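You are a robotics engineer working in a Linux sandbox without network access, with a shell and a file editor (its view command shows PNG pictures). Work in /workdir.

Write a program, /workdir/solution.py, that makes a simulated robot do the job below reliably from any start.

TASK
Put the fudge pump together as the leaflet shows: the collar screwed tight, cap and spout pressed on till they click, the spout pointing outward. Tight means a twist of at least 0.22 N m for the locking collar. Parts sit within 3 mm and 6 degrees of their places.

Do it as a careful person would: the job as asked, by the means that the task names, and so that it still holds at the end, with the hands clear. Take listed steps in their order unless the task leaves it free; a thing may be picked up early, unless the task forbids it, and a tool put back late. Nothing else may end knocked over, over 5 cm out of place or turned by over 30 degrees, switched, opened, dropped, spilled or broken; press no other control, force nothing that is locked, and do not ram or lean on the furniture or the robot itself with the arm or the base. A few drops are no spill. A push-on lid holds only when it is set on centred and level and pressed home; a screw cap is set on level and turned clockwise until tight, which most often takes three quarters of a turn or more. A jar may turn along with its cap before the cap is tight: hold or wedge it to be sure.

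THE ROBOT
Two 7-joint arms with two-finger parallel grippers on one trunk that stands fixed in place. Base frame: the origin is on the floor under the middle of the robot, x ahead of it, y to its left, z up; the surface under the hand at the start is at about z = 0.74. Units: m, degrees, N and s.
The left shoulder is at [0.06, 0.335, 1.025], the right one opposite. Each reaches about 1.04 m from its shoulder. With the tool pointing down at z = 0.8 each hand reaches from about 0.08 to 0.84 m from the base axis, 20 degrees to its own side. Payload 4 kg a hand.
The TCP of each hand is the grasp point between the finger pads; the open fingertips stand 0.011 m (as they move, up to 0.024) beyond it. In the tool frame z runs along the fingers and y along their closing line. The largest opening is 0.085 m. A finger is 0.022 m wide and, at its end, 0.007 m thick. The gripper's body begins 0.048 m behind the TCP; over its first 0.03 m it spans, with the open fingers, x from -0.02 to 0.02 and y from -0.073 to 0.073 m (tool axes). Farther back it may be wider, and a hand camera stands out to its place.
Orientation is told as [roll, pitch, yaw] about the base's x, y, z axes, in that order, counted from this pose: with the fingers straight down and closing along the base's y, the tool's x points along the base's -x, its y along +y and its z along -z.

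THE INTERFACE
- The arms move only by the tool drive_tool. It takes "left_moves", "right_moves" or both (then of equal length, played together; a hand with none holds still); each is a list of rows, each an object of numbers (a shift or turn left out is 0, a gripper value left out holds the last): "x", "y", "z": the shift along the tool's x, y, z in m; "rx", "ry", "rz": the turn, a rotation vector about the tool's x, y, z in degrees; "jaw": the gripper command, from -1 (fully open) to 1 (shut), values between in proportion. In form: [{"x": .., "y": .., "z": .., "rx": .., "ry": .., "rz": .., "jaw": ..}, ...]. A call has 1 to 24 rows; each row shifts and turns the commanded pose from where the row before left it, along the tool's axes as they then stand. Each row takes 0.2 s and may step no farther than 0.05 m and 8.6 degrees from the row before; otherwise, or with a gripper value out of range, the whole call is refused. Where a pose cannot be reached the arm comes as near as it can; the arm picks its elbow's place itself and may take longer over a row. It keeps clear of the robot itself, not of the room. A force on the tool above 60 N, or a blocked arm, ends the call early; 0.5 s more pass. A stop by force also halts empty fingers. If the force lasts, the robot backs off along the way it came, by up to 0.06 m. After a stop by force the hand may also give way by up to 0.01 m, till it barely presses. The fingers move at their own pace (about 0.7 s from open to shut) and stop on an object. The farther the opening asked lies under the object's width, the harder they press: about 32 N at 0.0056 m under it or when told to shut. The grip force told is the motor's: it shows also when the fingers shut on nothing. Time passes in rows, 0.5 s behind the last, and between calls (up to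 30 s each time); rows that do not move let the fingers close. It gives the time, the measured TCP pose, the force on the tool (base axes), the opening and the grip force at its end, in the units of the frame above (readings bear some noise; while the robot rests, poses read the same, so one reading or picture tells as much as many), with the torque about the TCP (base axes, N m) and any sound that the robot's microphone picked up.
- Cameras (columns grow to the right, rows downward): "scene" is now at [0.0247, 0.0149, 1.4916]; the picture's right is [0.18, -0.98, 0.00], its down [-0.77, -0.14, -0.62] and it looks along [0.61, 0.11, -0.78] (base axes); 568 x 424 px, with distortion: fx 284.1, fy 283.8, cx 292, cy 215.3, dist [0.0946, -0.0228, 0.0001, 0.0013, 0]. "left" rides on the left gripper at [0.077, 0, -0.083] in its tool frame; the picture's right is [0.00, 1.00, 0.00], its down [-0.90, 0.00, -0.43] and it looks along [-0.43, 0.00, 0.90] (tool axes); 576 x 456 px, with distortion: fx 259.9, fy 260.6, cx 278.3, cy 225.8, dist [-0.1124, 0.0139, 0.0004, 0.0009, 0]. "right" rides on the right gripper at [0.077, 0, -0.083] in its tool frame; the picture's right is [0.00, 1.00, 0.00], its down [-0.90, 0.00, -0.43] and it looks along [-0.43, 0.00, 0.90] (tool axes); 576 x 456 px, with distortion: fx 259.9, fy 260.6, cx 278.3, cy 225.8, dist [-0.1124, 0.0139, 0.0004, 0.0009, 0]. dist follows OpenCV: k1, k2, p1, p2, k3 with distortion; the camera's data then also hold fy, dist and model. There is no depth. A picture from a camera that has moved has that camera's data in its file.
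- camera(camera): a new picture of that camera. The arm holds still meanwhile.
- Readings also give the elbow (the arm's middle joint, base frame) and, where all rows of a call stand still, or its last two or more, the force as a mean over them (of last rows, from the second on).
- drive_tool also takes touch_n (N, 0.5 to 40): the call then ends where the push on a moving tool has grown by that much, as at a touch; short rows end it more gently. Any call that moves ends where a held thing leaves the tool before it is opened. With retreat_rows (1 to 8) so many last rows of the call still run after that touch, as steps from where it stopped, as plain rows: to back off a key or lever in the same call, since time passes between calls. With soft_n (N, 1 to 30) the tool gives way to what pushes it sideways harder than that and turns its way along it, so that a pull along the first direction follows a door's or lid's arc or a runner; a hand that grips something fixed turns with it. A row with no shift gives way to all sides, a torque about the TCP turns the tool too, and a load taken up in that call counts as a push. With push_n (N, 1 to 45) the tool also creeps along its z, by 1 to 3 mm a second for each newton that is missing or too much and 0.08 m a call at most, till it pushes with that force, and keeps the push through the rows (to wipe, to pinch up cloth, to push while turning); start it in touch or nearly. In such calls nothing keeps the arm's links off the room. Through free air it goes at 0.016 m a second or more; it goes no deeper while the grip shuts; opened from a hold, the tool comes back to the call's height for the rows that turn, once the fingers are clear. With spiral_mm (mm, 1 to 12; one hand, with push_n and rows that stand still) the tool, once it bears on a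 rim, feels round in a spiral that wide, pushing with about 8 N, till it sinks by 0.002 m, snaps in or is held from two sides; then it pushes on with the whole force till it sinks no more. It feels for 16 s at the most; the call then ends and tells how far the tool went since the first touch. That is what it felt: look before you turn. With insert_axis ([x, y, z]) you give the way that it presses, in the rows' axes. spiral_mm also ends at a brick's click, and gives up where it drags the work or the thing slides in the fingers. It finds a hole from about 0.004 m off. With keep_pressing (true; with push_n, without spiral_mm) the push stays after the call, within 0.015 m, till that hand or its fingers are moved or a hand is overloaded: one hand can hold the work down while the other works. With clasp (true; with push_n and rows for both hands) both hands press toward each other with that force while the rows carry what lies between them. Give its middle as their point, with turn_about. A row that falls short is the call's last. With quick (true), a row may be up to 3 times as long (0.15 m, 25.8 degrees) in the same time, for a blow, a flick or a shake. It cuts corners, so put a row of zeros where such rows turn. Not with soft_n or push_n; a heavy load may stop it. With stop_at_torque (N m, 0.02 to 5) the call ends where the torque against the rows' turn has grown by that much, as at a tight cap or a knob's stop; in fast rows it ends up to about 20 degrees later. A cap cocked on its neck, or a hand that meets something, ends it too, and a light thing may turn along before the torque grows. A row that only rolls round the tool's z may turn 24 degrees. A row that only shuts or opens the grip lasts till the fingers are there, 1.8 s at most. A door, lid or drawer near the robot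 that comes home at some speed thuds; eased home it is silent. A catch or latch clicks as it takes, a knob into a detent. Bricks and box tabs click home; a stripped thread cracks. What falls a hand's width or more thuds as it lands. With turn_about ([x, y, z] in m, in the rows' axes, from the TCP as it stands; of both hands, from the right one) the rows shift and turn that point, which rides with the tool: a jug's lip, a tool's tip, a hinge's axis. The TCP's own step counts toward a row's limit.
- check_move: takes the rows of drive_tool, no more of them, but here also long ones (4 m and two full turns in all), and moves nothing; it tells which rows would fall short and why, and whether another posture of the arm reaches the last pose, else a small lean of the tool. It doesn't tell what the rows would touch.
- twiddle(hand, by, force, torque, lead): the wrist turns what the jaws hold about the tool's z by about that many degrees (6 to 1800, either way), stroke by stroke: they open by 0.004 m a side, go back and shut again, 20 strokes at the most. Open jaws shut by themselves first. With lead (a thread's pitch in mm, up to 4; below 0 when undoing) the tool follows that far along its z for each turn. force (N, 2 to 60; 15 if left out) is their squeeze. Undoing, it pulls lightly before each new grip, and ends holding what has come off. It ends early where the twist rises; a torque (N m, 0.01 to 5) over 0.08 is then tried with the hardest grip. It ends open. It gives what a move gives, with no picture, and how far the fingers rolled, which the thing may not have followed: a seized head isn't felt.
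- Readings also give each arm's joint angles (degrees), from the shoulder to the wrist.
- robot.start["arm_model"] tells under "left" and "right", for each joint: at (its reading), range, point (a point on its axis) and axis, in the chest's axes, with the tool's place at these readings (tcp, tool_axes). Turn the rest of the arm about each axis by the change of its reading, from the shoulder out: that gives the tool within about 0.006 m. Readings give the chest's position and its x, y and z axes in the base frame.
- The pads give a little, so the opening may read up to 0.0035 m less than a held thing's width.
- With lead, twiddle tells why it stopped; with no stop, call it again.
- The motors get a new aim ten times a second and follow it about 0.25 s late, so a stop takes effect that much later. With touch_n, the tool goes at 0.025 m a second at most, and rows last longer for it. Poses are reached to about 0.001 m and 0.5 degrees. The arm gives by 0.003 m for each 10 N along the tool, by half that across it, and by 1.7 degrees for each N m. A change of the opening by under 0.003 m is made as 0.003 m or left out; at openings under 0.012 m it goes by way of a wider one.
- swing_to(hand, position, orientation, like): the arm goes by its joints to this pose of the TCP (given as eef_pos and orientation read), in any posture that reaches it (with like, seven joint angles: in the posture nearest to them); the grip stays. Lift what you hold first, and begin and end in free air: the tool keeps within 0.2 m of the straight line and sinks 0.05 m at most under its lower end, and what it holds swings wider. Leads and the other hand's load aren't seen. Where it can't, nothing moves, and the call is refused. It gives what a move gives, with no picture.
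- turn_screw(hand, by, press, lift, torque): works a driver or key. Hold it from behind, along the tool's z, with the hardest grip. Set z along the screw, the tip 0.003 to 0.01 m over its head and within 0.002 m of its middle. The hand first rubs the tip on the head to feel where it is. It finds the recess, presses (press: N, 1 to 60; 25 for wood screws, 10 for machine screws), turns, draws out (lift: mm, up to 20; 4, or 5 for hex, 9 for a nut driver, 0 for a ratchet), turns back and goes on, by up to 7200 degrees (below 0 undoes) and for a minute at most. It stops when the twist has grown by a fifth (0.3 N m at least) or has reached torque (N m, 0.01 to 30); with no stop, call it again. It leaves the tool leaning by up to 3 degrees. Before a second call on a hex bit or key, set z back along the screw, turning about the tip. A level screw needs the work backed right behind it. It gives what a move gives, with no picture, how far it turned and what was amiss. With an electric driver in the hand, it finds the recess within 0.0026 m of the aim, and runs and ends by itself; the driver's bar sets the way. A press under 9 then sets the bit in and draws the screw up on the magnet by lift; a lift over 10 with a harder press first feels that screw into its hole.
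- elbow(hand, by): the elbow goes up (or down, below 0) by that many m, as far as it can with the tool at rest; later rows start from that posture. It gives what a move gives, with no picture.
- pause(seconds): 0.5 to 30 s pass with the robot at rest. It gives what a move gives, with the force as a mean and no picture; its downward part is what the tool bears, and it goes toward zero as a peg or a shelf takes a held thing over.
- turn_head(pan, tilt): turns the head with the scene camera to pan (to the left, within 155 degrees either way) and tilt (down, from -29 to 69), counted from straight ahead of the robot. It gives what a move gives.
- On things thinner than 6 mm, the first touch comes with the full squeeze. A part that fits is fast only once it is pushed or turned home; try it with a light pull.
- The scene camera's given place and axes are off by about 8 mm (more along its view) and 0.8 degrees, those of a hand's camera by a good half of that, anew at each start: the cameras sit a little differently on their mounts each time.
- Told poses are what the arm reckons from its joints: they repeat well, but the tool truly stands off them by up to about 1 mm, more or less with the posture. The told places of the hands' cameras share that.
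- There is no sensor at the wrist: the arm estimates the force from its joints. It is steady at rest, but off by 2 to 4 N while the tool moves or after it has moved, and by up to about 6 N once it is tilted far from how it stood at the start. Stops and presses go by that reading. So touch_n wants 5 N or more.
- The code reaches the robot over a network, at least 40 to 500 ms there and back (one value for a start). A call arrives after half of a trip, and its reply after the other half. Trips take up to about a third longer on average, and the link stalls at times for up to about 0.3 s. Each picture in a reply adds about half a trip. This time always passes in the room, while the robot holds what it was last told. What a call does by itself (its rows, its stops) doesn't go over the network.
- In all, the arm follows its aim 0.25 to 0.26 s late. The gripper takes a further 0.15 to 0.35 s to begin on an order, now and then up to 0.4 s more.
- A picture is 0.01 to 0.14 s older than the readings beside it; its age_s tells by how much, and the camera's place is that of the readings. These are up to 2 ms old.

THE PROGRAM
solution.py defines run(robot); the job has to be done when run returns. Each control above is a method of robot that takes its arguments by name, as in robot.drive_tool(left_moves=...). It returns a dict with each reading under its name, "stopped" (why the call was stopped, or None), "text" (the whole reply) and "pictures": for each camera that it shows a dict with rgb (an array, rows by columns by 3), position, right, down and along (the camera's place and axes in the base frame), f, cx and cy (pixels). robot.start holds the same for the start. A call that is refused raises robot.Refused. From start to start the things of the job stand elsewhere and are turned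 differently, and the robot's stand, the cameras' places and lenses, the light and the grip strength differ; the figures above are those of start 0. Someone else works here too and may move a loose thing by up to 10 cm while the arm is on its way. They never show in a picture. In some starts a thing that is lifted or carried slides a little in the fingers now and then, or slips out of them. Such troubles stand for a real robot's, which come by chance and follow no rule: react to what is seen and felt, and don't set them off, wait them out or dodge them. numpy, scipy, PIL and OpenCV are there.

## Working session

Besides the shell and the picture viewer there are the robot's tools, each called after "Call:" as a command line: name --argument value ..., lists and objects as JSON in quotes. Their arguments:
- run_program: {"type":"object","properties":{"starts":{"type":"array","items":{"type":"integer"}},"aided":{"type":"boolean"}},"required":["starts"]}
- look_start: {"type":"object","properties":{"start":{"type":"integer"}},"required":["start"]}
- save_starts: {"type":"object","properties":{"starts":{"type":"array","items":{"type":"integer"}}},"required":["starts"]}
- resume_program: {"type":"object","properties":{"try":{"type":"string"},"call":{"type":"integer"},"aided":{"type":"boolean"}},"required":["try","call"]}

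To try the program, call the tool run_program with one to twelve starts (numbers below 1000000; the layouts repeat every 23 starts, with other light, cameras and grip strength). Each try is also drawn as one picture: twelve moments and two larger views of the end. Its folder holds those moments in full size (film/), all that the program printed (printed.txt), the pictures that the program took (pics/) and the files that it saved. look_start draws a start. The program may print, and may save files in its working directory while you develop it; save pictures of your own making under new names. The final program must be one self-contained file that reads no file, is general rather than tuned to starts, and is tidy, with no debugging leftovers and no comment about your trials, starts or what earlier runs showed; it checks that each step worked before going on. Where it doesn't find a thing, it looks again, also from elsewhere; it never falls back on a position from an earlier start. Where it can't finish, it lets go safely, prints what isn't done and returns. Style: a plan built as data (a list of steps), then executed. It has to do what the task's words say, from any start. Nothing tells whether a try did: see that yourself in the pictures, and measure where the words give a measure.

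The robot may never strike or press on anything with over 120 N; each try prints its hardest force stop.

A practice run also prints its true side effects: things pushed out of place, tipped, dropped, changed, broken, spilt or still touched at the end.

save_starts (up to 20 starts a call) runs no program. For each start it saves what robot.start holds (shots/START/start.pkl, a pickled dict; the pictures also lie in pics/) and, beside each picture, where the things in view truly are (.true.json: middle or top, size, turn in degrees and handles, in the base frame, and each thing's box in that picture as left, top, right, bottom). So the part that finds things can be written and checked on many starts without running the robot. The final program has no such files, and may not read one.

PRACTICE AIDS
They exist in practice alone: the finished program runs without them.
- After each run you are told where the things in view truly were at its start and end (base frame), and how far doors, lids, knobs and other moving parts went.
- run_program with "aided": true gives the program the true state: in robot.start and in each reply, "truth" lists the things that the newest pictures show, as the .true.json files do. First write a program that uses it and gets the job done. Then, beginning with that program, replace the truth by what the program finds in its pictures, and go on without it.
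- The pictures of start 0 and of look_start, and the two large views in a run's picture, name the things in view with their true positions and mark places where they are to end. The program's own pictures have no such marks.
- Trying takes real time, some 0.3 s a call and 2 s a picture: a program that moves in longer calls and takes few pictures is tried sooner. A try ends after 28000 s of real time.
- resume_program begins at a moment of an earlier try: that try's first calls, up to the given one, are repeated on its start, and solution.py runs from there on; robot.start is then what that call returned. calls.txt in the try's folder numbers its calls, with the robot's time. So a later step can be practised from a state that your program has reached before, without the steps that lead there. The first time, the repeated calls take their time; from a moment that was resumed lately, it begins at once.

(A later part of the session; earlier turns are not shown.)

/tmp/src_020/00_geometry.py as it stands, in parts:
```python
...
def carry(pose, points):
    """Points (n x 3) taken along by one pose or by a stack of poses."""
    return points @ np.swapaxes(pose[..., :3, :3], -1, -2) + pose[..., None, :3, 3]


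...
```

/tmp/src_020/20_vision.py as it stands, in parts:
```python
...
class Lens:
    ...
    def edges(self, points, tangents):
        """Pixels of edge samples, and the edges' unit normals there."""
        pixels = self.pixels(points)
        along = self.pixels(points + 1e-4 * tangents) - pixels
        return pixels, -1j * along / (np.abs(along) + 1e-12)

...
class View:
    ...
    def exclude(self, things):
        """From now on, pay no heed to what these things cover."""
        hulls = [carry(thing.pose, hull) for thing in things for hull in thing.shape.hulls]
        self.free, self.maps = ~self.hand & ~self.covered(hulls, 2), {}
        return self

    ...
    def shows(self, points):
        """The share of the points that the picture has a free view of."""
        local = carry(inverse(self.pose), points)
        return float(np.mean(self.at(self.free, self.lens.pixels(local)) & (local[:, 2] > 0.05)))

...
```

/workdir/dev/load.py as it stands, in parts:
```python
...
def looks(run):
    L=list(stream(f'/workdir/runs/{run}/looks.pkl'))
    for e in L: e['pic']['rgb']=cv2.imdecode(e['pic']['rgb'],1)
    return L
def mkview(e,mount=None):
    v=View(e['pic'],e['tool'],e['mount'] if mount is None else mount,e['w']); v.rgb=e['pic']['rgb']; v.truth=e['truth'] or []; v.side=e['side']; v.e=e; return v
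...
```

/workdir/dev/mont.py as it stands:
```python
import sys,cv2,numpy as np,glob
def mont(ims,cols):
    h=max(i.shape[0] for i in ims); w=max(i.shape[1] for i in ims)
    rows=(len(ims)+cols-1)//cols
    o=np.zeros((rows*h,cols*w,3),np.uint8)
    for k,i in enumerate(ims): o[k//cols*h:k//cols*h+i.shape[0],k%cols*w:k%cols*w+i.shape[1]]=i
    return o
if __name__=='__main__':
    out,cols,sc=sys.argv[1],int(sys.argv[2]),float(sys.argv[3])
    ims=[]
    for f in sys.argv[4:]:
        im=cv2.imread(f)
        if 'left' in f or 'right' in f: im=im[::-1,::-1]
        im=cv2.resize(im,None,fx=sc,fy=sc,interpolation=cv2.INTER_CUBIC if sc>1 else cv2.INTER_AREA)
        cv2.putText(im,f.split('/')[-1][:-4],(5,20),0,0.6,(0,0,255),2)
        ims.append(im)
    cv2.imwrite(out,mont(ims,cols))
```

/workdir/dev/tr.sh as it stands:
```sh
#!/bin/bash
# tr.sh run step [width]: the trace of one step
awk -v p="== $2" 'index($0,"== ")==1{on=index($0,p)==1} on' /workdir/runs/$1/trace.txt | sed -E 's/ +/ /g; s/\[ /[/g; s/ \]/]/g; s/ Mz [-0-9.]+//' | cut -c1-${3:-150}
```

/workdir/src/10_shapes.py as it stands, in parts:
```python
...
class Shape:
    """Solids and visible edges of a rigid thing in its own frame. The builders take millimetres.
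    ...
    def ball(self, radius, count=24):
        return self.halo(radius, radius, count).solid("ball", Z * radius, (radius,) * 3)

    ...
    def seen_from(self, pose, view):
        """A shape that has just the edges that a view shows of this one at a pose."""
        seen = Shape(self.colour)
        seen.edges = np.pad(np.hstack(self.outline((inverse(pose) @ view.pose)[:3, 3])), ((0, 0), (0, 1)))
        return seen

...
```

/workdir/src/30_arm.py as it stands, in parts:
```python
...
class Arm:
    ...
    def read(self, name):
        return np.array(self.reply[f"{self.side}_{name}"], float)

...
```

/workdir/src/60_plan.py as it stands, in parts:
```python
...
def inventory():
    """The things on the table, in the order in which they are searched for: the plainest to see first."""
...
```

Call:
resume_program --try "021_start35" --call 382 --aided true

```text
start 35: the program ran to its end; ended at 657 s after 11 calls; force stops 0; side effects: fp plunger is still touched; picture: runs/023_start35/film.png
truly, at the start (base frame, m): large valve ball middle [0.495, 0.003, 0.749], turned -13.0 degrees; pump spring middle [0.753, -0.073, 0.765], turned 79.0 degrees; pump plunger middle [0.768, 0.179, 0.752], turned -85.0 degrees; pump cover middle [0.65, 0.309, 0.762], turned -72.0 degrees; portion ring middle [0.466, -0.199, 0.747], turned 127.0 degrees; portion ring middle [0.497, -0.277, 0.747], turned -68.0 degrees; small valve ball middle [0.587, -0.405, 0.747], turned -132.0 degrees; locking collar middle [0.52, -0.068, 0.757], turned 60.0 degrees; plunger cap middle [0.645, -0.407, 0.757], turned -97.0 degrees; pump spout middle [0.674, -0.274, 0.762], turned -26.0 degrees; large drying board middle [0.59, 0.228, 0.751], turned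 -90.0 degrees; pump body middle [0.65, -0.012, 0.798], turned -90.0 degrees; small drying board middle [0.65, -0.245, 0.772], turned -90.0 degrees; fudge pump leaflet middle [0.913, -0.028, 0.873], turned -98.0 degrees
truly, at the end (base frame, m): large valve ball middle [0.65, 0.001, 0.764], turned -143.0 degrees; pump plunger middle [0.623, -0.009, 0.932], turned -109.0 degrees; pump cover middle [0.65, 0.31, 0.762], turned -72.0 degrees; portion ring middle [0.466, -0.199, 0.747], turned 127.0 degrees; portion ring middle [0.497, -0.277, 0.747], turned -68.0 degrees; small valve ball middle [0.649, -0.045, 0.841], turned 144.0 degrees; locking collar middle [0.52, -0.068, 0.757], turned 60.0 degrees; plunger cap middle [0.645, -0.407, 0.757], turned -97.0 degrees; pump spout middle [0.674, -0.274, 0.762], turned -26.0 degrees; pump body middle [0.65, -0.011, 0.798], turned -91.0 degrees; small drying board middle [0.65, -0.245, 0.772], turned -90.0 degrees; fudge pump leaflet middle [0.913, -0.028, 0.873], turned -98.0 degrees; large drying board middle [0.59, 0.228, 0.751], turned -90.0 degrees
REF [ 44.  57.  -1.  65.  70.  96. -98.] [  60.   57.    0.   84.  103.   99. -141.] [ 604.  -18. 1091.] : it found no way there; nothing moved
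REF [ 44.  57.  -1.  65.  70.  96. -98.] [  57.   57.   -0.   80.   96.   98. -132.] [ 620.   26. 1079.] : it found no way there; nothing moved
ok  [ 44.  57.  -1.  65.  70.  96. -98.] [  54.   57.   -0.   76.   90.   98. -124.] [ 1. -0.  2.  0. -1. -1.  0.] 2.7s
ok  [  55.   57.    1.   77.   89.   97. -124.] [  50.   57.   -1.   73.   83.   97. -115.] [ 0.  0.  1. -0. -0. -0.  0.] 1.4s
ok  [  51.   57.    0.   72.   83.   97. -115.] [  47.   57.   -1.   69.   77.   97. -107.] [-0.  0. -1. -0.  0.  1.  0.] 1.4s
ok  [  47.   57.   -1.   68.   77.   97. -107.] [  50.   57.   -1.   73.   83.   97. -115.] [-0.  0. -0. -0.  0.  0.  0.] 1.3s
ok  [  50.   57.   -1.   72.   83.   98. -115.] [  54.   57.   -0.   76.   90.   98. -124.] [ 1. -0.  1. -0. -1. -1.  0.] 1.4s
ok  [  54.   57.    1.   76.   89.   97. -123.] [  57.   57.   -0.   80.   96.   98. -132.] [ 1.  0.  1. -0. -1. -1.  0.] 1.4s
ok  [  58.   57.    1.   80.   96.   98. -132.] [  60.   57.    0.   84.  103.   99. -141.] [ 1. -0.  1.  0. -1. -1.  0.] 1.3s
ok  [  61.   57.    1.   84.  102.   98. -141.] [  60.   55.    0.   85.  105.  105. -150.] [ 0.  0.  1. -0. -0. -0. -0.] 1.4s
ok  [  60.   55.    1.   85.  105.  104. -150.] [  60.   70.    0.   80.  101.  101. -150.] [-0. -0. -0.  0.  0.  0.  0.] 1.6s
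```

```bash
cd /workdir && dev/tr.sh 021_start42 "put the plunger" 190 | grep -v "picture\|swing" | sed -n 18,90p
```

```text
 309 t473 r drive 4 [646.5 42.5 965.4] F [-1.3 0. -1.3] w 12.0 
 311 t475 r drive 1 [646. 42.6 966.2] F [-0.9 -1.4 -0.8] w 12.0 
 sight_load plunger err [2.3 3.4 -1.3] tilt 4.7/0 like 0.44 held [-44.6 0.1 93.3] 30.3 
 315 t478 r drive 1 [645.8 42.2 962.9] F [-0.3 1.8 -1.2] w 12.0 
 317 t481 r drive 18 {'touch_n': 7} [645.9 42.2 957.3] F [-0.3 0.3 0.3] w 12.0 stopped in row 5 (right): TOUCH 
 above 42.2 
 319 t500 r drive 2 {'push_n': 8, 'spiral_mm': 3, 'T': [(11.0, 0.757), (-90.0, 0.798)]} [645. 42.5 956.8] F [0.4 0.2 7.2] w 12.0 
 above 41.7 
 321 t502 r drive 1 [644.7 42.5 956.8] F [2.5 1.1 3.6] w 12.0 
 323 t504 r drive 1 [644.6 42.7 956.8] F [2.8 1.7 0.6] w 12.0 
 above 0.2 
 SETBACK the plunger stopped 41.7 mm short of its seat
 326 t508 r drive 3 [643.8 42.7 986.6] F [-1. 0.4 -0.6] w 12.0 
 sight_load plunger err [-0.5 -0.7 -0.9] tilt 3.0/3 like 0.26 held [-50.5 0.3 89.5] 33.3 
 refit body err [-0.1 -0.1 0.] tilt 0.0/0 yaw -0.9 
 333 t518 r drive 4 [643.9 46.5 967.6] F [0. 0.7 -0.7] w 12.0 
 sight_load plunger err [3.6 2.3 -1.3] tilt 5.1/0 like 0.47 held [-41.9 0.4 95.3] 28.0 
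 337 t521 r drive 1 [643. 46.5 963.7] F [-1.2 0. 0.2] w 12.0 
 339 t523 r drive 1 [643.9 45.5 963.1] F [-1.3 -0.1 0.1] w 12.0 
 341 t525 r drive 1 [644.1 45.6 964.1] F [-1.8 -0.3 0.1] w 12.0 
 343 t527 r drive 1 [643. 46.9 963.8] F [0.2 0. 0.8] w 12.0 
 345 t530 r drive 18 {'touch_n': 7} [643.3 46.5 957.3] F [-1.1 0.5 0.9] w 12.0 stopped in row 6 (right): TOUCH 
 above 41.5 
 347 t549 r drive 2 {'push_n': 8, 'spiral_mm': 3, 'T': [(11.0, 0.757), (-90.0, 0.798)]} [643.5 48.3 956.9] F [0.7 -3.8 8.4] w 12.0 
 above 41.1 
 349 t551 r drive 1 [643.4 49.6 957.] F [1.1 -1.4 3.9] w 12.0 
 SETBACK the plunger stopped 41.1 mm short of its seat
 352 t554 r drive 3 [641.2 52. 984.2] F [-0.7 0.2 -1.5] w 12.0 
 sight_load plunger err [-0.1 -1.1 -2.4] tilt 6.9/7 like 0.21 held [-53. 0.4 88.8] 34.9 
 360 t568 r drive 4 [527.3 49.7 882.6] F [-1.9 1.4 -1.7] w 0.0 stopped in row 4 (right): the held thing left the tool 
 SETBACK the hand was stopped on its way
```

```bash
cd /workdir && cat > dev/v1.py <<'E'
exec(open('/workdir/dev/load.py').read())
inv={t.name:t for t in inventory()}
import collections
S=collections.defaultdict(list)
for run in sorted(glob.glob('/workdir/runs/02[01]_*')):
    run=run.split('/')[-1]
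    for e in looks(run):
        if e['load']:
            th=inv[e['load']]; v=mkview(e).exclude([]); p=e['tool']@e['held']
            sh=Shape().ball(9 if e['w']>.0158 else 7) if 'ball' in th.name else th.shape
            s=sh.seen_from(p,v); h=e['held']
            S[th.name.split()[-1]].append((round(np.degrees(np.arctan2(h[0,2],-h[2,2]))),round(v.shows(carry(p,s.edges[:,:3])),2),len(s.edges)))
for k,v in S.items(): print(k,sorted(set(v))[::max(1,len(set(v))//16)])
E
python dev/v1.py
```

```text
ball [(0, 0.37, 46), (0, 0.39, 46), (0, 0.41, 46), (0, 0.43, 46), (0, 0.45, 44), (0, 0.46, 46), (0, 0.48, 44), (0, 0.5, 46), (0, 0.54, 46), (12, 0.41, 46), (12, 0.43, 46), (12, 0.45, 44), (12, 0.46, 46), (12, 0.55, 44)]
spring [(31, 0.86, 168), (32, 0.82, 168), (32, 0.85, 168), (33, 0.83, 168), (33, 0.85, 168), (34, 0.8, 168), (35, 0.78, 168), (35, 0.8, 168), (35, 0.81, 168), (35, 0.82, 168), (35, 0.83, 168), (35, 0.84, 168), (35, 0.85, 168), (35, 0.87, 168), (36, 0.82, 168), (37, 0.85, 168), (40, 0.85, 168), (41, 0.8, 168), (43, 0.84, 168), (45, 0.8, 168), (45, 0.81, 168), (45, 0.82, 168), (45, 0.83, 168), (45, 0.84, 168), (50, 0.85, 168)]
plunger [(27, 0.49, 57), (28, 0.47, 57), (28, 0.48, 56), (29, 0.35, 54), (29, 0.39, 56), (30, 0.28, 54), (30, 0.33, 54), (30, 0.37, 52), (30, 0.42, 53), (33, 0.23, 47), (33, 0.26, 50), (33, 0.31, 49), (34, 0.23, 44), (35, 0.18, 44), (35, 0.21, 43), (35, 0.23, 44), (35, 0.24, 42), (35, 0.24, 51), (35, 0.25, 51), (35, 0.26, 43), (35, 0.27, 51), (75, 0.2, 142), (75, 0.3, 142), (75, 0.3, 143), (76, 0.2, 142), (89, 0.26, 144), (90, 0.26, 144), (105, 0.13, 143)]
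cover [(0, 0.71, 160), (0, 0.72, 160), (11, 0.29, 165), (12, 0.28, 165), (12, 0.76, 162), (12, 0.77, 162), (12, 0.77, 163), (12, 0.78, 162), (12, 0.78, 163), (12, 0.8, 163), (12, 0.83, 162), (18, 0.83, 163), (19, 0.82, 157), (19, 0.83, 163), (19, 0.84, 161), (31, 0.86, 156), (33, 0.87, 157), (35, 0.81, 156), (36, 0.81, 152), (37, 0.81, 150)]
collar [(32, 0.65, 113), (34, 0.65, 113), (35, 0.65, 113), (35, 0.66, 113), (35, 0.67, 113)]
ring [(33, 0.76, 50), (34, 0.76, 46), (34, 0.76, 50), (35, 0.7, 43), (35, 0.72, 43), (35, 0.72, 46), (35, 0.73, 44), (35, 0.74, 43), (35, 0.74, 46), (35, 0.74, 47), (36, 0.72, 43)]
cap [(35, 0.59, 39), (35, 0.62, 39), (35, 0.64, 39), (36, 0.64, 39), (46, 0.65, 49), (46, 0.66, 50), (47, 0.67, 49), (47, 0.68, 50), (47, 0.7, 50)]
spout [(75, 0.72, 140), (81, 0.7, 140), (82, 0.69, 139), (82, 0.7, 136), (82, 0.7, 139), (82, 0.71, 139), (82, 0.71, 140), (83, 0.7, 139), (97, 0.72, 140), (105, 0.71, 140)]
```

```bash
cd /workdir && for r in runs/021_start*; do echo $r; grep "sight_load" $r/trace.txt | grep -v "ball\|plunger\|spring" | sed -E 's/ +/ /g; s/\[ /[/g; s/ \]/]/g; s/ sight_load (first |second )?//; s/held.*\] /a/' | awk '{printf "%s | ", $0} NR%2==0{print ""}'; echo; done | cut -c1-170
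```

```text
runs/021_start23
cover err [0.3 -1.5 0.6] tilt 0.5/1 yaw 0.8 like 0.49 a0.5  | cover err [-0.4 -0.6 0.4] tilt 0.6/1 yaw 0.1 like 0.42 a-0.1  | 
cover err [-0. -1.4 0.3] tilt 0.9/1 yaw 0.4 like 0.47 a0.4  | collar err [-0.3 0. -0.8] tilt 0.2/0 like 0.47 a34.8  | 
collar err [0.6 0.1 -1.6] tilt 0.4/0 like 0.48 a35.2  | ring err [0.2 0.2 -0.5] tilt 0.6/0 like 0.52 a34.5  | 
ring err [0.1 0.5 0.1] tilt 1.2/0 like 0.51 a33.4  | ring err [-0.7 -0.5 -0.] tilt 0.4/0 like 0.50 a35.4  | 
ring err [0.1 -0.9 0.] tilt 0.2/0 like 0.47 a35.4  | cap err [0.3 -1.1 0.5] tilt 0.1/0 like 0.52 a34.8  | 
cap err [-0.1 -0.6 0.6] tilt 0.2/0 like 0.54 a34.9  | spout err [-0.4 -1.1 0.8] tilt 1.4/6 yaw -3.0 like 0.43 a83.5  | 
spout err [-0.1 -0.6 0.4] tilt 0.5/4 yaw -2.6 like 0.44 a84.0  | 
runs/021_start27
cover err [1. -1.2 1.] tilt 0.4/1 yaw 0.4 like 0.52 a12.0  | cover err [0.7 -0.8 0.9] tilt 0.2/0 yaw 0.5 like 0.53 a12.2  | 
cover err [0.1 -1.6 1.3] tilt 0.5/0 yaw 0.7 like 0.56 a12.6  | collar err [0.3 -0.4 -1.] tilt 0.1/0 like 0.45 a35.1  | 
collar err [-0. -0.4 -0.9] tilt 0.1/0 like 0.50 a35.1  | ring err [0.4 -0.5 0.1] tilt 0.3/0 like 0.49 a34.7  | 
ring err [-0.5 -0.8 0.1] tilt 0.4/0 like 0.45 a34.8  | ring err [0.1 -0.8 0.4] tilt 0.2/0 like 0.41 a34.9  | 
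ring err [0.5 -1. -0.2] tilt 0.8/0 like 0.47 a34.2  | cap err [0. -0.1 0.8] tilt 0.4/0 like 0.57 a35.4  | 
cap err [0.5 -0.6 0.8] tilt 0.3/0 like 0.58 a35.6  | spout err [-0.9 -0.7 -0.5] tilt 0.3/3 yaw -3.7 like 0.43 a82.0  | 
spout err [-0.9 -0.6 0.] tilt 0.4/3 yaw -2.6 like 0.42 a82.3  | 
runs/021_start30
cover err [-0.1 -0.3 0.2] tilt 1.7/1 yaw 1.1 like 0.58 a36.4  | cover err [0.7 -0.2 -0.1] tilt 0.5/0 yaw 0.4 like 0.54 a36.8  | 
cover err [0.5 -0.7 0.] tilt 0.5/1 yaw 0.9 like 0.51 a37.2  | collar err [-0.2 -0.6 -0.6] tilt 0.2/1 like 0.45 a35.0  | 
collar err [-0.5 -0.4 -0.4] tilt 0.8/1 like 0.44 a35.3  | ring err [0.5 -0.1 0.1] tilt 0.4/0 like 0.49 a34.8  | 
ring err [-0.1 0.1 -0.3] tilt 0.2/0 like 0.52 a34.8  | ring err [0.7 0.7 -0.8] tilt 1.5/1 like 0.55 a33.4  | 
ring err [0.5 -0.4 -0.1] tilt 0.7/1 like 0.52 a32.7  | cap err [0.1 0.1 0.4] tilt 0.3/0 like 0.61 a35.6  | 
cap err [-0.1 0.2 0.2] tilt 0.4/0 like 0.60 a35.9  | spout err [0.2 -1.7 0.1] tilt 14.7/19 yaw 1.2 like 0.46 a96.9  | 
spout err [0.2 -1. -0.8] tilt 0.9/5 yaw 0.7 like 0.47 a97.6  | 
runs/021_start35
cover err [0.4 0.4 -0.3] tilt 6.3/6 yaw 0.3 like 0.57 a18.2  | cover err [-0.5 0.4 -0.5] tilt 0.7/0 yaw 0.3 like 0.56 a19.0  | 
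cover err [-0. 0.1 -0.3] tilt 3.7/3 yaw -0.4 like 0.64 a22.5  | collar err [0.2 -0.5 -0.6] tilt 0.7/0 like 0.42 a35.4  | 
collar err [-0.3 -0.1 -1.5] tilt 0.5/0 like 0.45 a35.4  | ring err [0.5 0. -0.6] tilt 0.3/0 like 0.51 a34.7  | 
ring err [0.5 -0.5 0.1] tilt 1.1/0 like 0.51 a33.7  | ring err [0.6 0.3 -0.6] tilt 1.3/0 like 0.54 a33.8  | 
ring err [0.2 -0.7 -0.3] tilt 0.5/1 like 0.51 a33.3  | cap err [0.6 -0.3 0.5] tilt 0.3/0 like 0.57 a35.2  | 
cap err [-0.6 -0.3 0.8] tilt 0.1/0 like 0.57 a35.4  | spout err [-0.8 -0.4 0.1] tilt 0.5/4 yaw -3.6 like 0.41 a81.8  | 
spout err [-0.6 -0.8 0.3] tilt 0.3/3 yaw -2.0 like 0.39 a81.8  | 
runs/021_start39

runs/021_start42

runs/021_start44
cover err [-0.4 -1.5 15.5] tilt 0.9/17 yaw 0.2 like 0.30 a11.0  | cover err [-0.1 -1.5 15.] tilt 0.5/16 yaw 0.1 like 0.28 a10.6  | 
cover err [0.2 -0.4 8.1] tilt 0.2/8 yaw 0.6 like 0.33 a10.6  | collar err [0.2 0.6 -0.5] tilt 1.6/0 like 0.47 a33.6  | 
collar err [0.5 -0.3 -0.3] tilt 1.0/2 like 0.44 a34.6  | ring err [-0.3 -0.1 -0.4] tilt 0.3/0 like 0.50 a35.0  | 
ring err [-0.4 0.2 -0.1] tilt 0.4/0 like 0.51 a35.0  | ring err [0.2 0.3 -0.7] tilt 0.3/0 like 0.45 a34.8  | 
ring err [-0.3 0.3 -1.3] tilt 0.4/1 like 0.44 a34.1  | cap err [-0. 0.2 0.7] tilt 0.0/0 like 0.48 a35.1  | 
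cap err [-0.1 0.1 0.5] tilt 0.3/0 like 0.43 a35.3  | spout err [0. -0.7 -0.3] tilt 101.0/105 yaw 0.1 like 0.53 a106.3  | 
spout err [0.7 -0.3 0.1] tilt 0.5/2 yaw 0.0 like 0.50 a81.2  | spout err [0.2 -0.7 0.] tilt 0.2/3 yaw -0.1 like 0.49 a81.5  | 

runs/021_start45
spout err [-0.4 0.8 0.2] tilt 100.9/102 yaw 0.4 like 0.49 a75.6  | cover err [-0.1 -0.6 0.2] tilt 19.0/19 yaw -0.4 like 0.56 a30.6  | 
cover err [-0.8 -0.1 0.3] tilt 2.2/2 yaw 0.3 like 0.54 a32.9  | cover err [2.1 -14.7 -43.7] tilt 4.1/47 yaw 3.1 like 0.13 a36.9  | 
```

```bash
cd /workdir && grep -h "sight_seat" runs/021_start*/trace.txt | sed -E 's/ +/ /g; s/\[ /[/g; s/ \]/]/g; s/ sight_seat (first |second )?//' | sort | cut -c1-100 | awk '{printf "%s | ", $0} NR%2==0{print ""}'
```

```text
ball score 1.67 dz 0.0 yaw 0.0 err [1. -1.3 -1.2] tilt 0.0/79  | ball score 1.70 dz 0.0 yaw 0.0 err [0.9 -0.2 -1.1] tilt 0.0/67  | 
ball score 1.72 dz 0.0 yaw 0.0 err [-0.3 -0.1 -1.2] tilt 0.0/66  | ball score 1.73 dz 0.0 yaw 0.0 err [-0.3 -0.9 -1.1] tilt 0.0/71  | 
ball score 1.78 dz 0.0 yaw 0.0 err [-0.1 -0.9 0.9] tilt 0.0/42  | ball score 1.79 dz 0.0 yaw 0.0 err [-1.3 0.3 -1.3] tilt 0.0/42  | 
ball score 1.80 dz 0.0 yaw 0.0 err [0.7 0.1 0.8] tilt 0.0/4  | ball score 1.81 dz 0.0 yaw 0.0 err [-0. -1.1 -1.1] tilt 0.0/103  | 
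ball score 1.83 dz 0.0 yaw 0.0 err [-0. -2.1 -1.] tilt 0.0/92  | ball score 1.84 dz 0.0 yaw 0.0 err [-0.1 0.1 -1.2] tilt 0.0/118  | 
ball score 1.84 dz 0.0 yaw 0.0 err [-1.5 -1.9 0.9] tilt 0.0/82  | ball score 1.85 dz 0.0 yaw 0.0 err [-0.3 -0.5 0.8] tilt 0.0/89  | 
ball score 1.85 dz 0.0 yaw 0.0 err [-1.4 0.8 0.9] tilt 0.0/17  | ball score 1.86 dz 0.0 yaw 0.0 err [-1.5 -1.4 0.8] tilt 0.0/24  | 
ball score 1.87 dz 0.0 yaw 0.0 err [-0.2 -0.1 0.9] tilt 0.0/50  | ball score 1.88 dz 0.0 yaw 0.0 err [0.4 0. 0.8] tilt 0.0/121  | 
cap score 0.50 dz -0.4 yaw 0.0 err [-0.7 -0.4 0.4] tilt 0.0/0  | cap score 0.51 dz 0.3 yaw 0.0 err [-0.2 -1.2 1.3] tilt 0.0/0  | 
cap score 0.53 dz -0.3 yaw 0.0 err [-0.4 -0.4 0.1] tilt 0.0/0  | cap score 0.53 dz -0.6 yaw 0.0 err [-0.4 -0.3 0.1] tilt 0.0/0  | 
cap score 0.56 dz -0.2 yaw 0.0 err [-0.2 0. 0.3] tilt 0.0/0  | collar score 0.37 dz -0.9 yaw 0.0 err [-0.6 -0. -0.9] tilt 0.0/0  | 
collar score 0.42 dz -1.0 yaw 0.0 err [0. 0.2 -0.8] tilt 0.0/0  | collar score 0.45 dz -0.9 yaw 0.0 err [-0.2 -1.3 -0.3] tilt 0.0/0  | 
collar score 0.49 dz -0.7 yaw 0.0 err [0.1 -0.1 -0.8] tilt 0.0/0  | collar score 0.50 dz -0.7 yaw 0.0 err [0.1 0.1 -0.6] tilt 0.0/0  | 
cover score 0.11 None  | cover score 0.12 None  | 
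cover score 0.56 dz 0.2 yaw 0.3 err [0.6 -1.2 0.7] tilt 0.0/0 yaw 1.0  | cover score 0.59 dz 1.2 yaw 0.2 err [0.5 -1.5 1.7] tilt 0.0/0 yaw 0.4  | 
cover score 0.63 dz -0.0 yaw -0.4 err [0.4 0.1 0.5] tilt 0.0/0 yaw 0.2  | cover score 0.64 dz 0.0 yaw -0.1 err [-0.5 -0.9 0.5] tilt 0.0/0 yaw -0.1  | 
cover score 0.65 dz -0.3 yaw -0.7 err [0.8 -0.1 0.2] tilt 0.0/0 yaw 0.1  | plunger score 0.42 dz 1.2 yaw 0.0 err [-0.7 0.3 0.9] tilt 0.0/0  | 
plunger score 0.47 dz -0.0 yaw 0.0 err [-0.8 -0.9 -0.2] tilt 0.0/0  | plunger score 0.50 dz 0.5 yaw 0.0 err [-0.6 -0.9 0.4] tilt 0.0/0  | 
plunger score 0.59 dz 1.2 yaw 0.0 err [-0.5 -0.2 1.] tilt 0.0/0  | plunger score 0.62 dz -0.6 yaw 0.0 err [-0. -0.6 -1.] tilt 0.0/0  | 
plunger score 0.63 dz -0.2 yaw 0.0 err [-0.1 0.4 -0.4] tilt 0.0/0  | ring score 0.46 dz -1.0 yaw 0.0 err [-0.8 -0.4 -0.9] tilt 0.0/0  | 
ring score 0.50 dz -0.7 yaw 0.0 err [-0.4 -1.3 -0.5] tilt 0.0/0  | ring score 0.51 dz -0.5 yaw 0.0 err [-0.3 -0.8 0.1] tilt 0.0/0  | 
ring score 0.52 dz -0.9 yaw 0.0 err [-0.6 0.3 -0.9] tilt 0.0/0  | ring score 0.52 dz -1.0 yaw 0.0 err [-0.3 -0. -1.1] tilt 0.0/0  | 
ring score 0.54 dz -0.9 yaw 0.0 err [-0.3 -0.3 -0.7] tilt 0.0/0  | ring score 0.56 dz -0.0 yaw 0.0 err [-0.5 -1.4 0.2] tilt 0.0/0  | 
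ring score 0.56 dz -0.7 yaw 0.0 err [0. 0.5 -0.5] tilt 0.0/0  | ring score 0.58 dz -0.6 yaw 0.0 err [-0.2 0. -0.8] tilt 0.0/0  | 
ring score 0.59 dz -0.7 yaw 0.0 err [0.1 0.6 -0.6] tilt 0.0/0  | spout score 0.37 dz 1.0 yaw -73.0 err [-0.2 -1.6 -1.1] tilt 0.0/0 yaw -0.8  | 
spout score 0.41 dz 0.6 yaw -76.4 err [-0.3 0.2 -1.3] tilt 0.0/0 yaw -0.1  | spout score 0.44 dz 0.4 yaw -72.4 err [-0.7 -0.6 -1.5] tilt 0.0/0 yaw -0.1  | 
spout score 0.45 dz -0.4 yaw 0.2 err [-0.1 -1.7 -0.4] tilt 0.0/0 yaw 0.4  | spout score 0.45 dz 1.1 yaw -75.5 err [-0.5 0.4 -0.9] tilt 0.0/0 yaw -0.6  | 
spout score 0.46 dz 1.5 yaw -71.3 err [-0.2 -0.9 -0.3] tilt 0.0/0 yaw 0.5  | spout score 0.48 dz -0.1 yaw 0.4 err [-0.4 -0.4 0.1] tilt 0.0/0 yaw 1.0  | 
spout score 0.49 dz -0.7 yaw -1.0 err [0.3 -0.4 -0.8] tilt 0.0/0 yaw 0.4  | spout score 0.50 dz -0.6 yaw -0.3 err [0.4 -0.7 -0.4] tilt 0.0/0 yaw 0.6  | 
spout score 0.57 dz -0.9 yaw -0.0 err [0.3 0. -1.2] tilt 0.0/0 yaw 0.3  | spring score 0.65 dz 0.0 yaw 0.0 err [0.1 -1.6 -0.2] tilt 0.0/0  | 
spring score 0.66 dz 0.0 yaw 0.0 err [0.4 0.1 -0.1] tilt 0.0/0  | spring score 0.67 dz 0.0 yaw 0.0 err [-0.9 -1.8 0.1] tilt 0.0/0  | 
spring score 0.70 dz 0.0 yaw 0.0 err [-0.3 0. -0.2] tilt 0.0/180  | spring score 0.70 dz 0.0 yaw 0.0 err [0.6 -0.6 -0.1] tilt 0.0/0  | 
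spring score 0.71 dz 0.0 yaw 0.0 err [0.5 0.3 -0.2] tilt 0.0/0  | spring score 0.73 dz 0.0 yaw 0.0 err [0.6 0.5 -0.2] tilt 0.0/0  | 
spring score 0.77 dz 0.0 yaw 0.0 err [0.5 -0.4 -0.1] tilt 0.0/0  | 
```

```bash
cd /workdir && cat dev/h2.py dev/sp1.py dev/n1.py; ls runs | tr '\n' ' '; for r in runs/*; do [ -f $r/looks.pkl ] && du -m $r/looks.pkl; done | awk '$1>6' | tr '\n' ' '
```

```text
exec(open('/workdir/dev/load.py').read())
inv={t.name:t for t in inventory()}
def seen(shape,pose,view): return shape.seen_from((inverse(pose)@view.pose)[:3,3])
def climb2(shape, poses, views, sigmas, blurs, pivot, axes, stiff):
    random, sigmas = np.random.default_rng(0), np.r_[np.multiply(sigmas[:3], MM), np.radians(sigmas[3:])]
    drift=np.zeros(6)
    for scale, blur in zip(np.geomspace(1, 0.15, len(blurs)), blurs):
        u = random.normal(size=(40, 6)) * scale; u=np.r_[u,-u]+drift
        steps=u*sigmas @ np.kron(np.eye(2), axes.T)
        scores = likeness(shape, nudged(poses, steps, pivot), views, blur, 64)-stiff*(u**2).sum(1)
        drift=u[np.argsort(-scores)[:8]].mean(0)
    return nudged(poses,drift*sigmas @ np.kron(np.eye(2), axes.T),pivot)
def est(part,handle,tool,pose,v):
    pivot=handle.middle; closing, along = tool[:3, 1], (pose @ handle.pose)[:3, 2]
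    axes = np.c_[np.cross(closing, along), closing, along]
    tipping, rolling = 3 * bool(part.tilts) + 0.01, 3 * (not part.round) + 0.01
    zs=2 if part.tilts else .3
    slid = climb2(seen(part.shape,pose,v), pose, [v], (3, 0.2, zs, 0.2, 2 * tipping, rolling),np.repeat([4, 2.5, 1.5], 4), pivot, axes,ST)
    fits = np.array([refined(part.shape, start, [v], (1.5, 0.2, 0.35*zs, 0.2, tipping, rolling), pivot, axes) for start in (pose, slid)])
    return fits,[likeness(seen(part.shape,f,v),f[None],[v],1.)[0] for f in fits]
ST=float(sys.argv[1]); out={}
for run in sys.argv[2:]:
    L=looks(run); prev=None
    for e in L:
        if not e['load']: prev=None; continue
        if prev==e['load']: continue
        prev=e['load']; part=inv[e['load']]; v=mkview(e).exclude([]); T=e['truth']
        handle=min(part.handles,key=lambda h:abs(h.width*MM-e['w'])); pose=e['tool']@e['held']; cl=e['tool'][:3,1]; ac=np.cross(cl,Z)
        line=f'{run[4:]} {e["n"]} {part.name:11s}'
        for name,st in (('0',np.zeros(6)),('dn3',np.r_[.003*Z,0,0,0]),('dn7',np.r_[.007*Z,0,0,0]),('x4',np.r_[.004*ac,0,0,0]),('p8',np.r_[0,0,0,np.radians(8)*cl])):
            fits,lk=est(part,handle,e['tool'],nudged(pose,st,handle.middle),v)
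            es=[err(part,T,f) for f in fits]
            f=lambda x:f'{np.hypot(x[0],x[1]):3.1f},{x[2]:4.1f},{abs(x[3]-x[4])*("ball" not in part.name):2.0f}'
            line+=f' |{name} {lk[0]:.2f} {f(es[0])} {lk[1]:.2f} {f(es[1])}'
        print(line)
exec(open('/workdir/dev/load.py').read())
import os
def coil(R,w,ends=0,per=24,sp=.5,n=7,H=50):
    s=Shape(sparkle=sp,spacing=3); wound=np.linspace(0,n,per*n); rise=np.interp(wound,[.75,n-.75],[1.1,H-1.1])
    path=turn(Z,360*wound)@X*R+np.outer(rise,Z); s._samples(path,np.gradient(path,axis=0),w)
    if ends: s.rim(1.1,R,wire=ends).rim(H-1.1,R,wire=ends)
    return s.solid('cage',Z*H/2,(R+1.1,R+1.1,H/2))
models={'old':SPRING,'w1.1':coil(15.7,1.1),'w1.8':coil(15.7,1.8),'e1.8':coil(15.7,0,1.8),'e2.4':coil(15.7,0,2.4),'R16 e1.8':coil(16.2,0,1.8),'R16':coil(16.3,0),'e1.8ns':coil(15.7,0,1.8,sp=0)}
if not os.path.exists('/tmp/springs.pkl'):
    D=[]
    for run in sorted(glob.glob('/workdir/runs/02[01]_*')):
        es=[e for e in stream(run+'/looks.pkl') if e['step'].startswith('put the spring')]
        D.append((os.path.basename(run),es[:5]))
    pickle.dump(D,open('/tmp/springs.pkl','wb'))
D=pickle.load(open('/tmp/springs.pkl','rb'))
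keys=list(models)[int(sys.argv[1])::2]; R={k:[] for k in keys}
for run,es in D:
    for e in es: e['pic']['rgb']=cv2.imdecode(e['pic']['rgb'],1)
    V=[mkview(e) for e in es]; S=Scene(inventory()); sp=S.named['spring']
    for t in S.things: t.pose=es[0]['poses'].get(t.name)
    for n in('first ball','second ball'): S.things.remove(S.named[n])
    p0=sp.pose
    for k in keys:
        sp.shape=models[k]; sp.pose=p0
        masked=S.only(sp,V[:3]); P,sc=searched(sp,masked,sp.place[:2]+np.outer((-1,1),(.02,.02)),lambda p:S.floor(p,[sp]))
        sp.pose=P[sc.argmax()]; S.refit(sp,V[:3]); S.refit(sp,V[:4]); e=err(sp,es[0]['truth']); n=len(sc)//2
        R[k].append(f'{np.linalg.norm(e[:3]):.1f}/{min(abs(e[3]-e[4]),abs(180-e[3]-e[4])):.0f}({sc[n:].max()/sc[:n].max()*1.1:.2f})')
for k,r in R.items(): print(k.ljust(9),*r)
exec(open('/workdir/dev/load.py').read())
def score(part,seat,pump_shape,pump_pose,views):
    home=pump_pose@seat.local(seat.home); views=[v.exclude([]) for v in views]
    shape = part.shape if seat.drops else part.shape.plus(pump_shape, inverse(seat.local(seat.home)), False)
    rises, yaws = (0,) if seat.drops else (0, 3, 6, 9), (0,) if part.round else range(0, 360, 6)
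    starts = np.array([raised(home, rise * MM) @ spin(yaw) for rise in rises for yaw in yaws])
    starts = starts[np.argsort(-likeness(shape, starts, views, 2))[:4]]
    sigmas = (0.7, 0.7, 0 if seat.drops else 1.5, 0, 0, 0 if part.round else 3)
    fits, scores = climbed(shape, starts, views, sigmas, np.repeat([2, 1.4, 1], 3), np.zeros(3))
    return scores.max(),(fits[scores.argmax()]-home)[2,3]*1000
inv={t.name:t for t in inventory()}
order=[('large',inv['first ball'],LARGE_VALVE[0]),('small',inv['first ball'],SMALL_VALVE[0])]+[(n,inv[n],inv[n].seat) for n in('spring','plunger','cover','collar','first ring','second ring','cap','spout')]
ims=[]
for run in sys.argv[1:]:
    L=looks(run); shape=BODY
    for k,step in enumerate([p for p in PLAN if p[1]]):
        es=[e for e in L if e['step']==step[0]]
        if not es or not any(e['load'] for e in es): continue
        part=inv[step[1]]; es=es[-1:] if part.seat.drops else es[-3:]
        if es[-1]['load']: continue
        V=[mkview(e) for e in es]; pp=es[-1]['poses']['body']; out=[]; sh=shape
        for j,(n,p,s) in enumerate(order):
            if j<3 and k<3 or j in(k,k+1) or j==9 and k>4:
                if j==k+1 and not part.seat.drops: sh=shape.plus(part.shape,part.seat.local(part.seat.home))
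                out.append('%s %.2f (%.1f)'%(n,*score(p,s,sh,pp,V)))
        if part.seat.drops: ims.append(draw(V[0],[],pp[:3,3]+.1*Z,.06,260))
        if not part.seat.drops: shape=shape.plus(part.shape,part.seat.local(part.seat.home))
        print(run,step[1],'->',' | '.join(out))
ims+=[ims[0]*0]*(-len(ims)%3)
cv2.imwrite('/workdir/pics/n1.png',np.vstack([np.hstack(ims[i:i+3]) for i in range(0,len(ims),3)]))
003_start0 004_start0 005_start0 006_start1 007_start1 008_start1 009_start1 010_start1 011_start1 012_start1 013_start1 014_start1 015_start1 016_start1 017_start0 017_start10 017_start11 017_start12 017_start2 017_start3 017_start4 017_start5 017_start6 017_start7 017_start8 017_start9 018_start0 018_start1 018_start10 018_start11 018_start2 018_start3 018_start4 018_start5 018_start6 018_start7 018_start8 018_start9 019_start12 019_start13 019_start14 019_start15 019_start16 019_start17 019_start18 019_start19 019_start20 019_start21 019_start22 020_start1 020_start10 020_start19 021_start23 021_start27 021_start30 021_start35 021_start39 021_start42 021_start44 021_start45 022_start35 023_start35 28	runs/020_start1/looks.pkl 32	runs/020_start10/looks.pkl 22	runs/020_start19/looks.pkl 44	runs/021_start23/looks.pkl 46	runs/021_start27/looks.pkl 36	runs/021_start30/looks.pkl 43	runs/021_start35/looks.pkl 16	runs/021_start39/looks.pkl 15	runs/021_start42/looks.pkl 35	runs/021_start44/looks.pkl 29	runs/021_start45/looks.pkl 
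```

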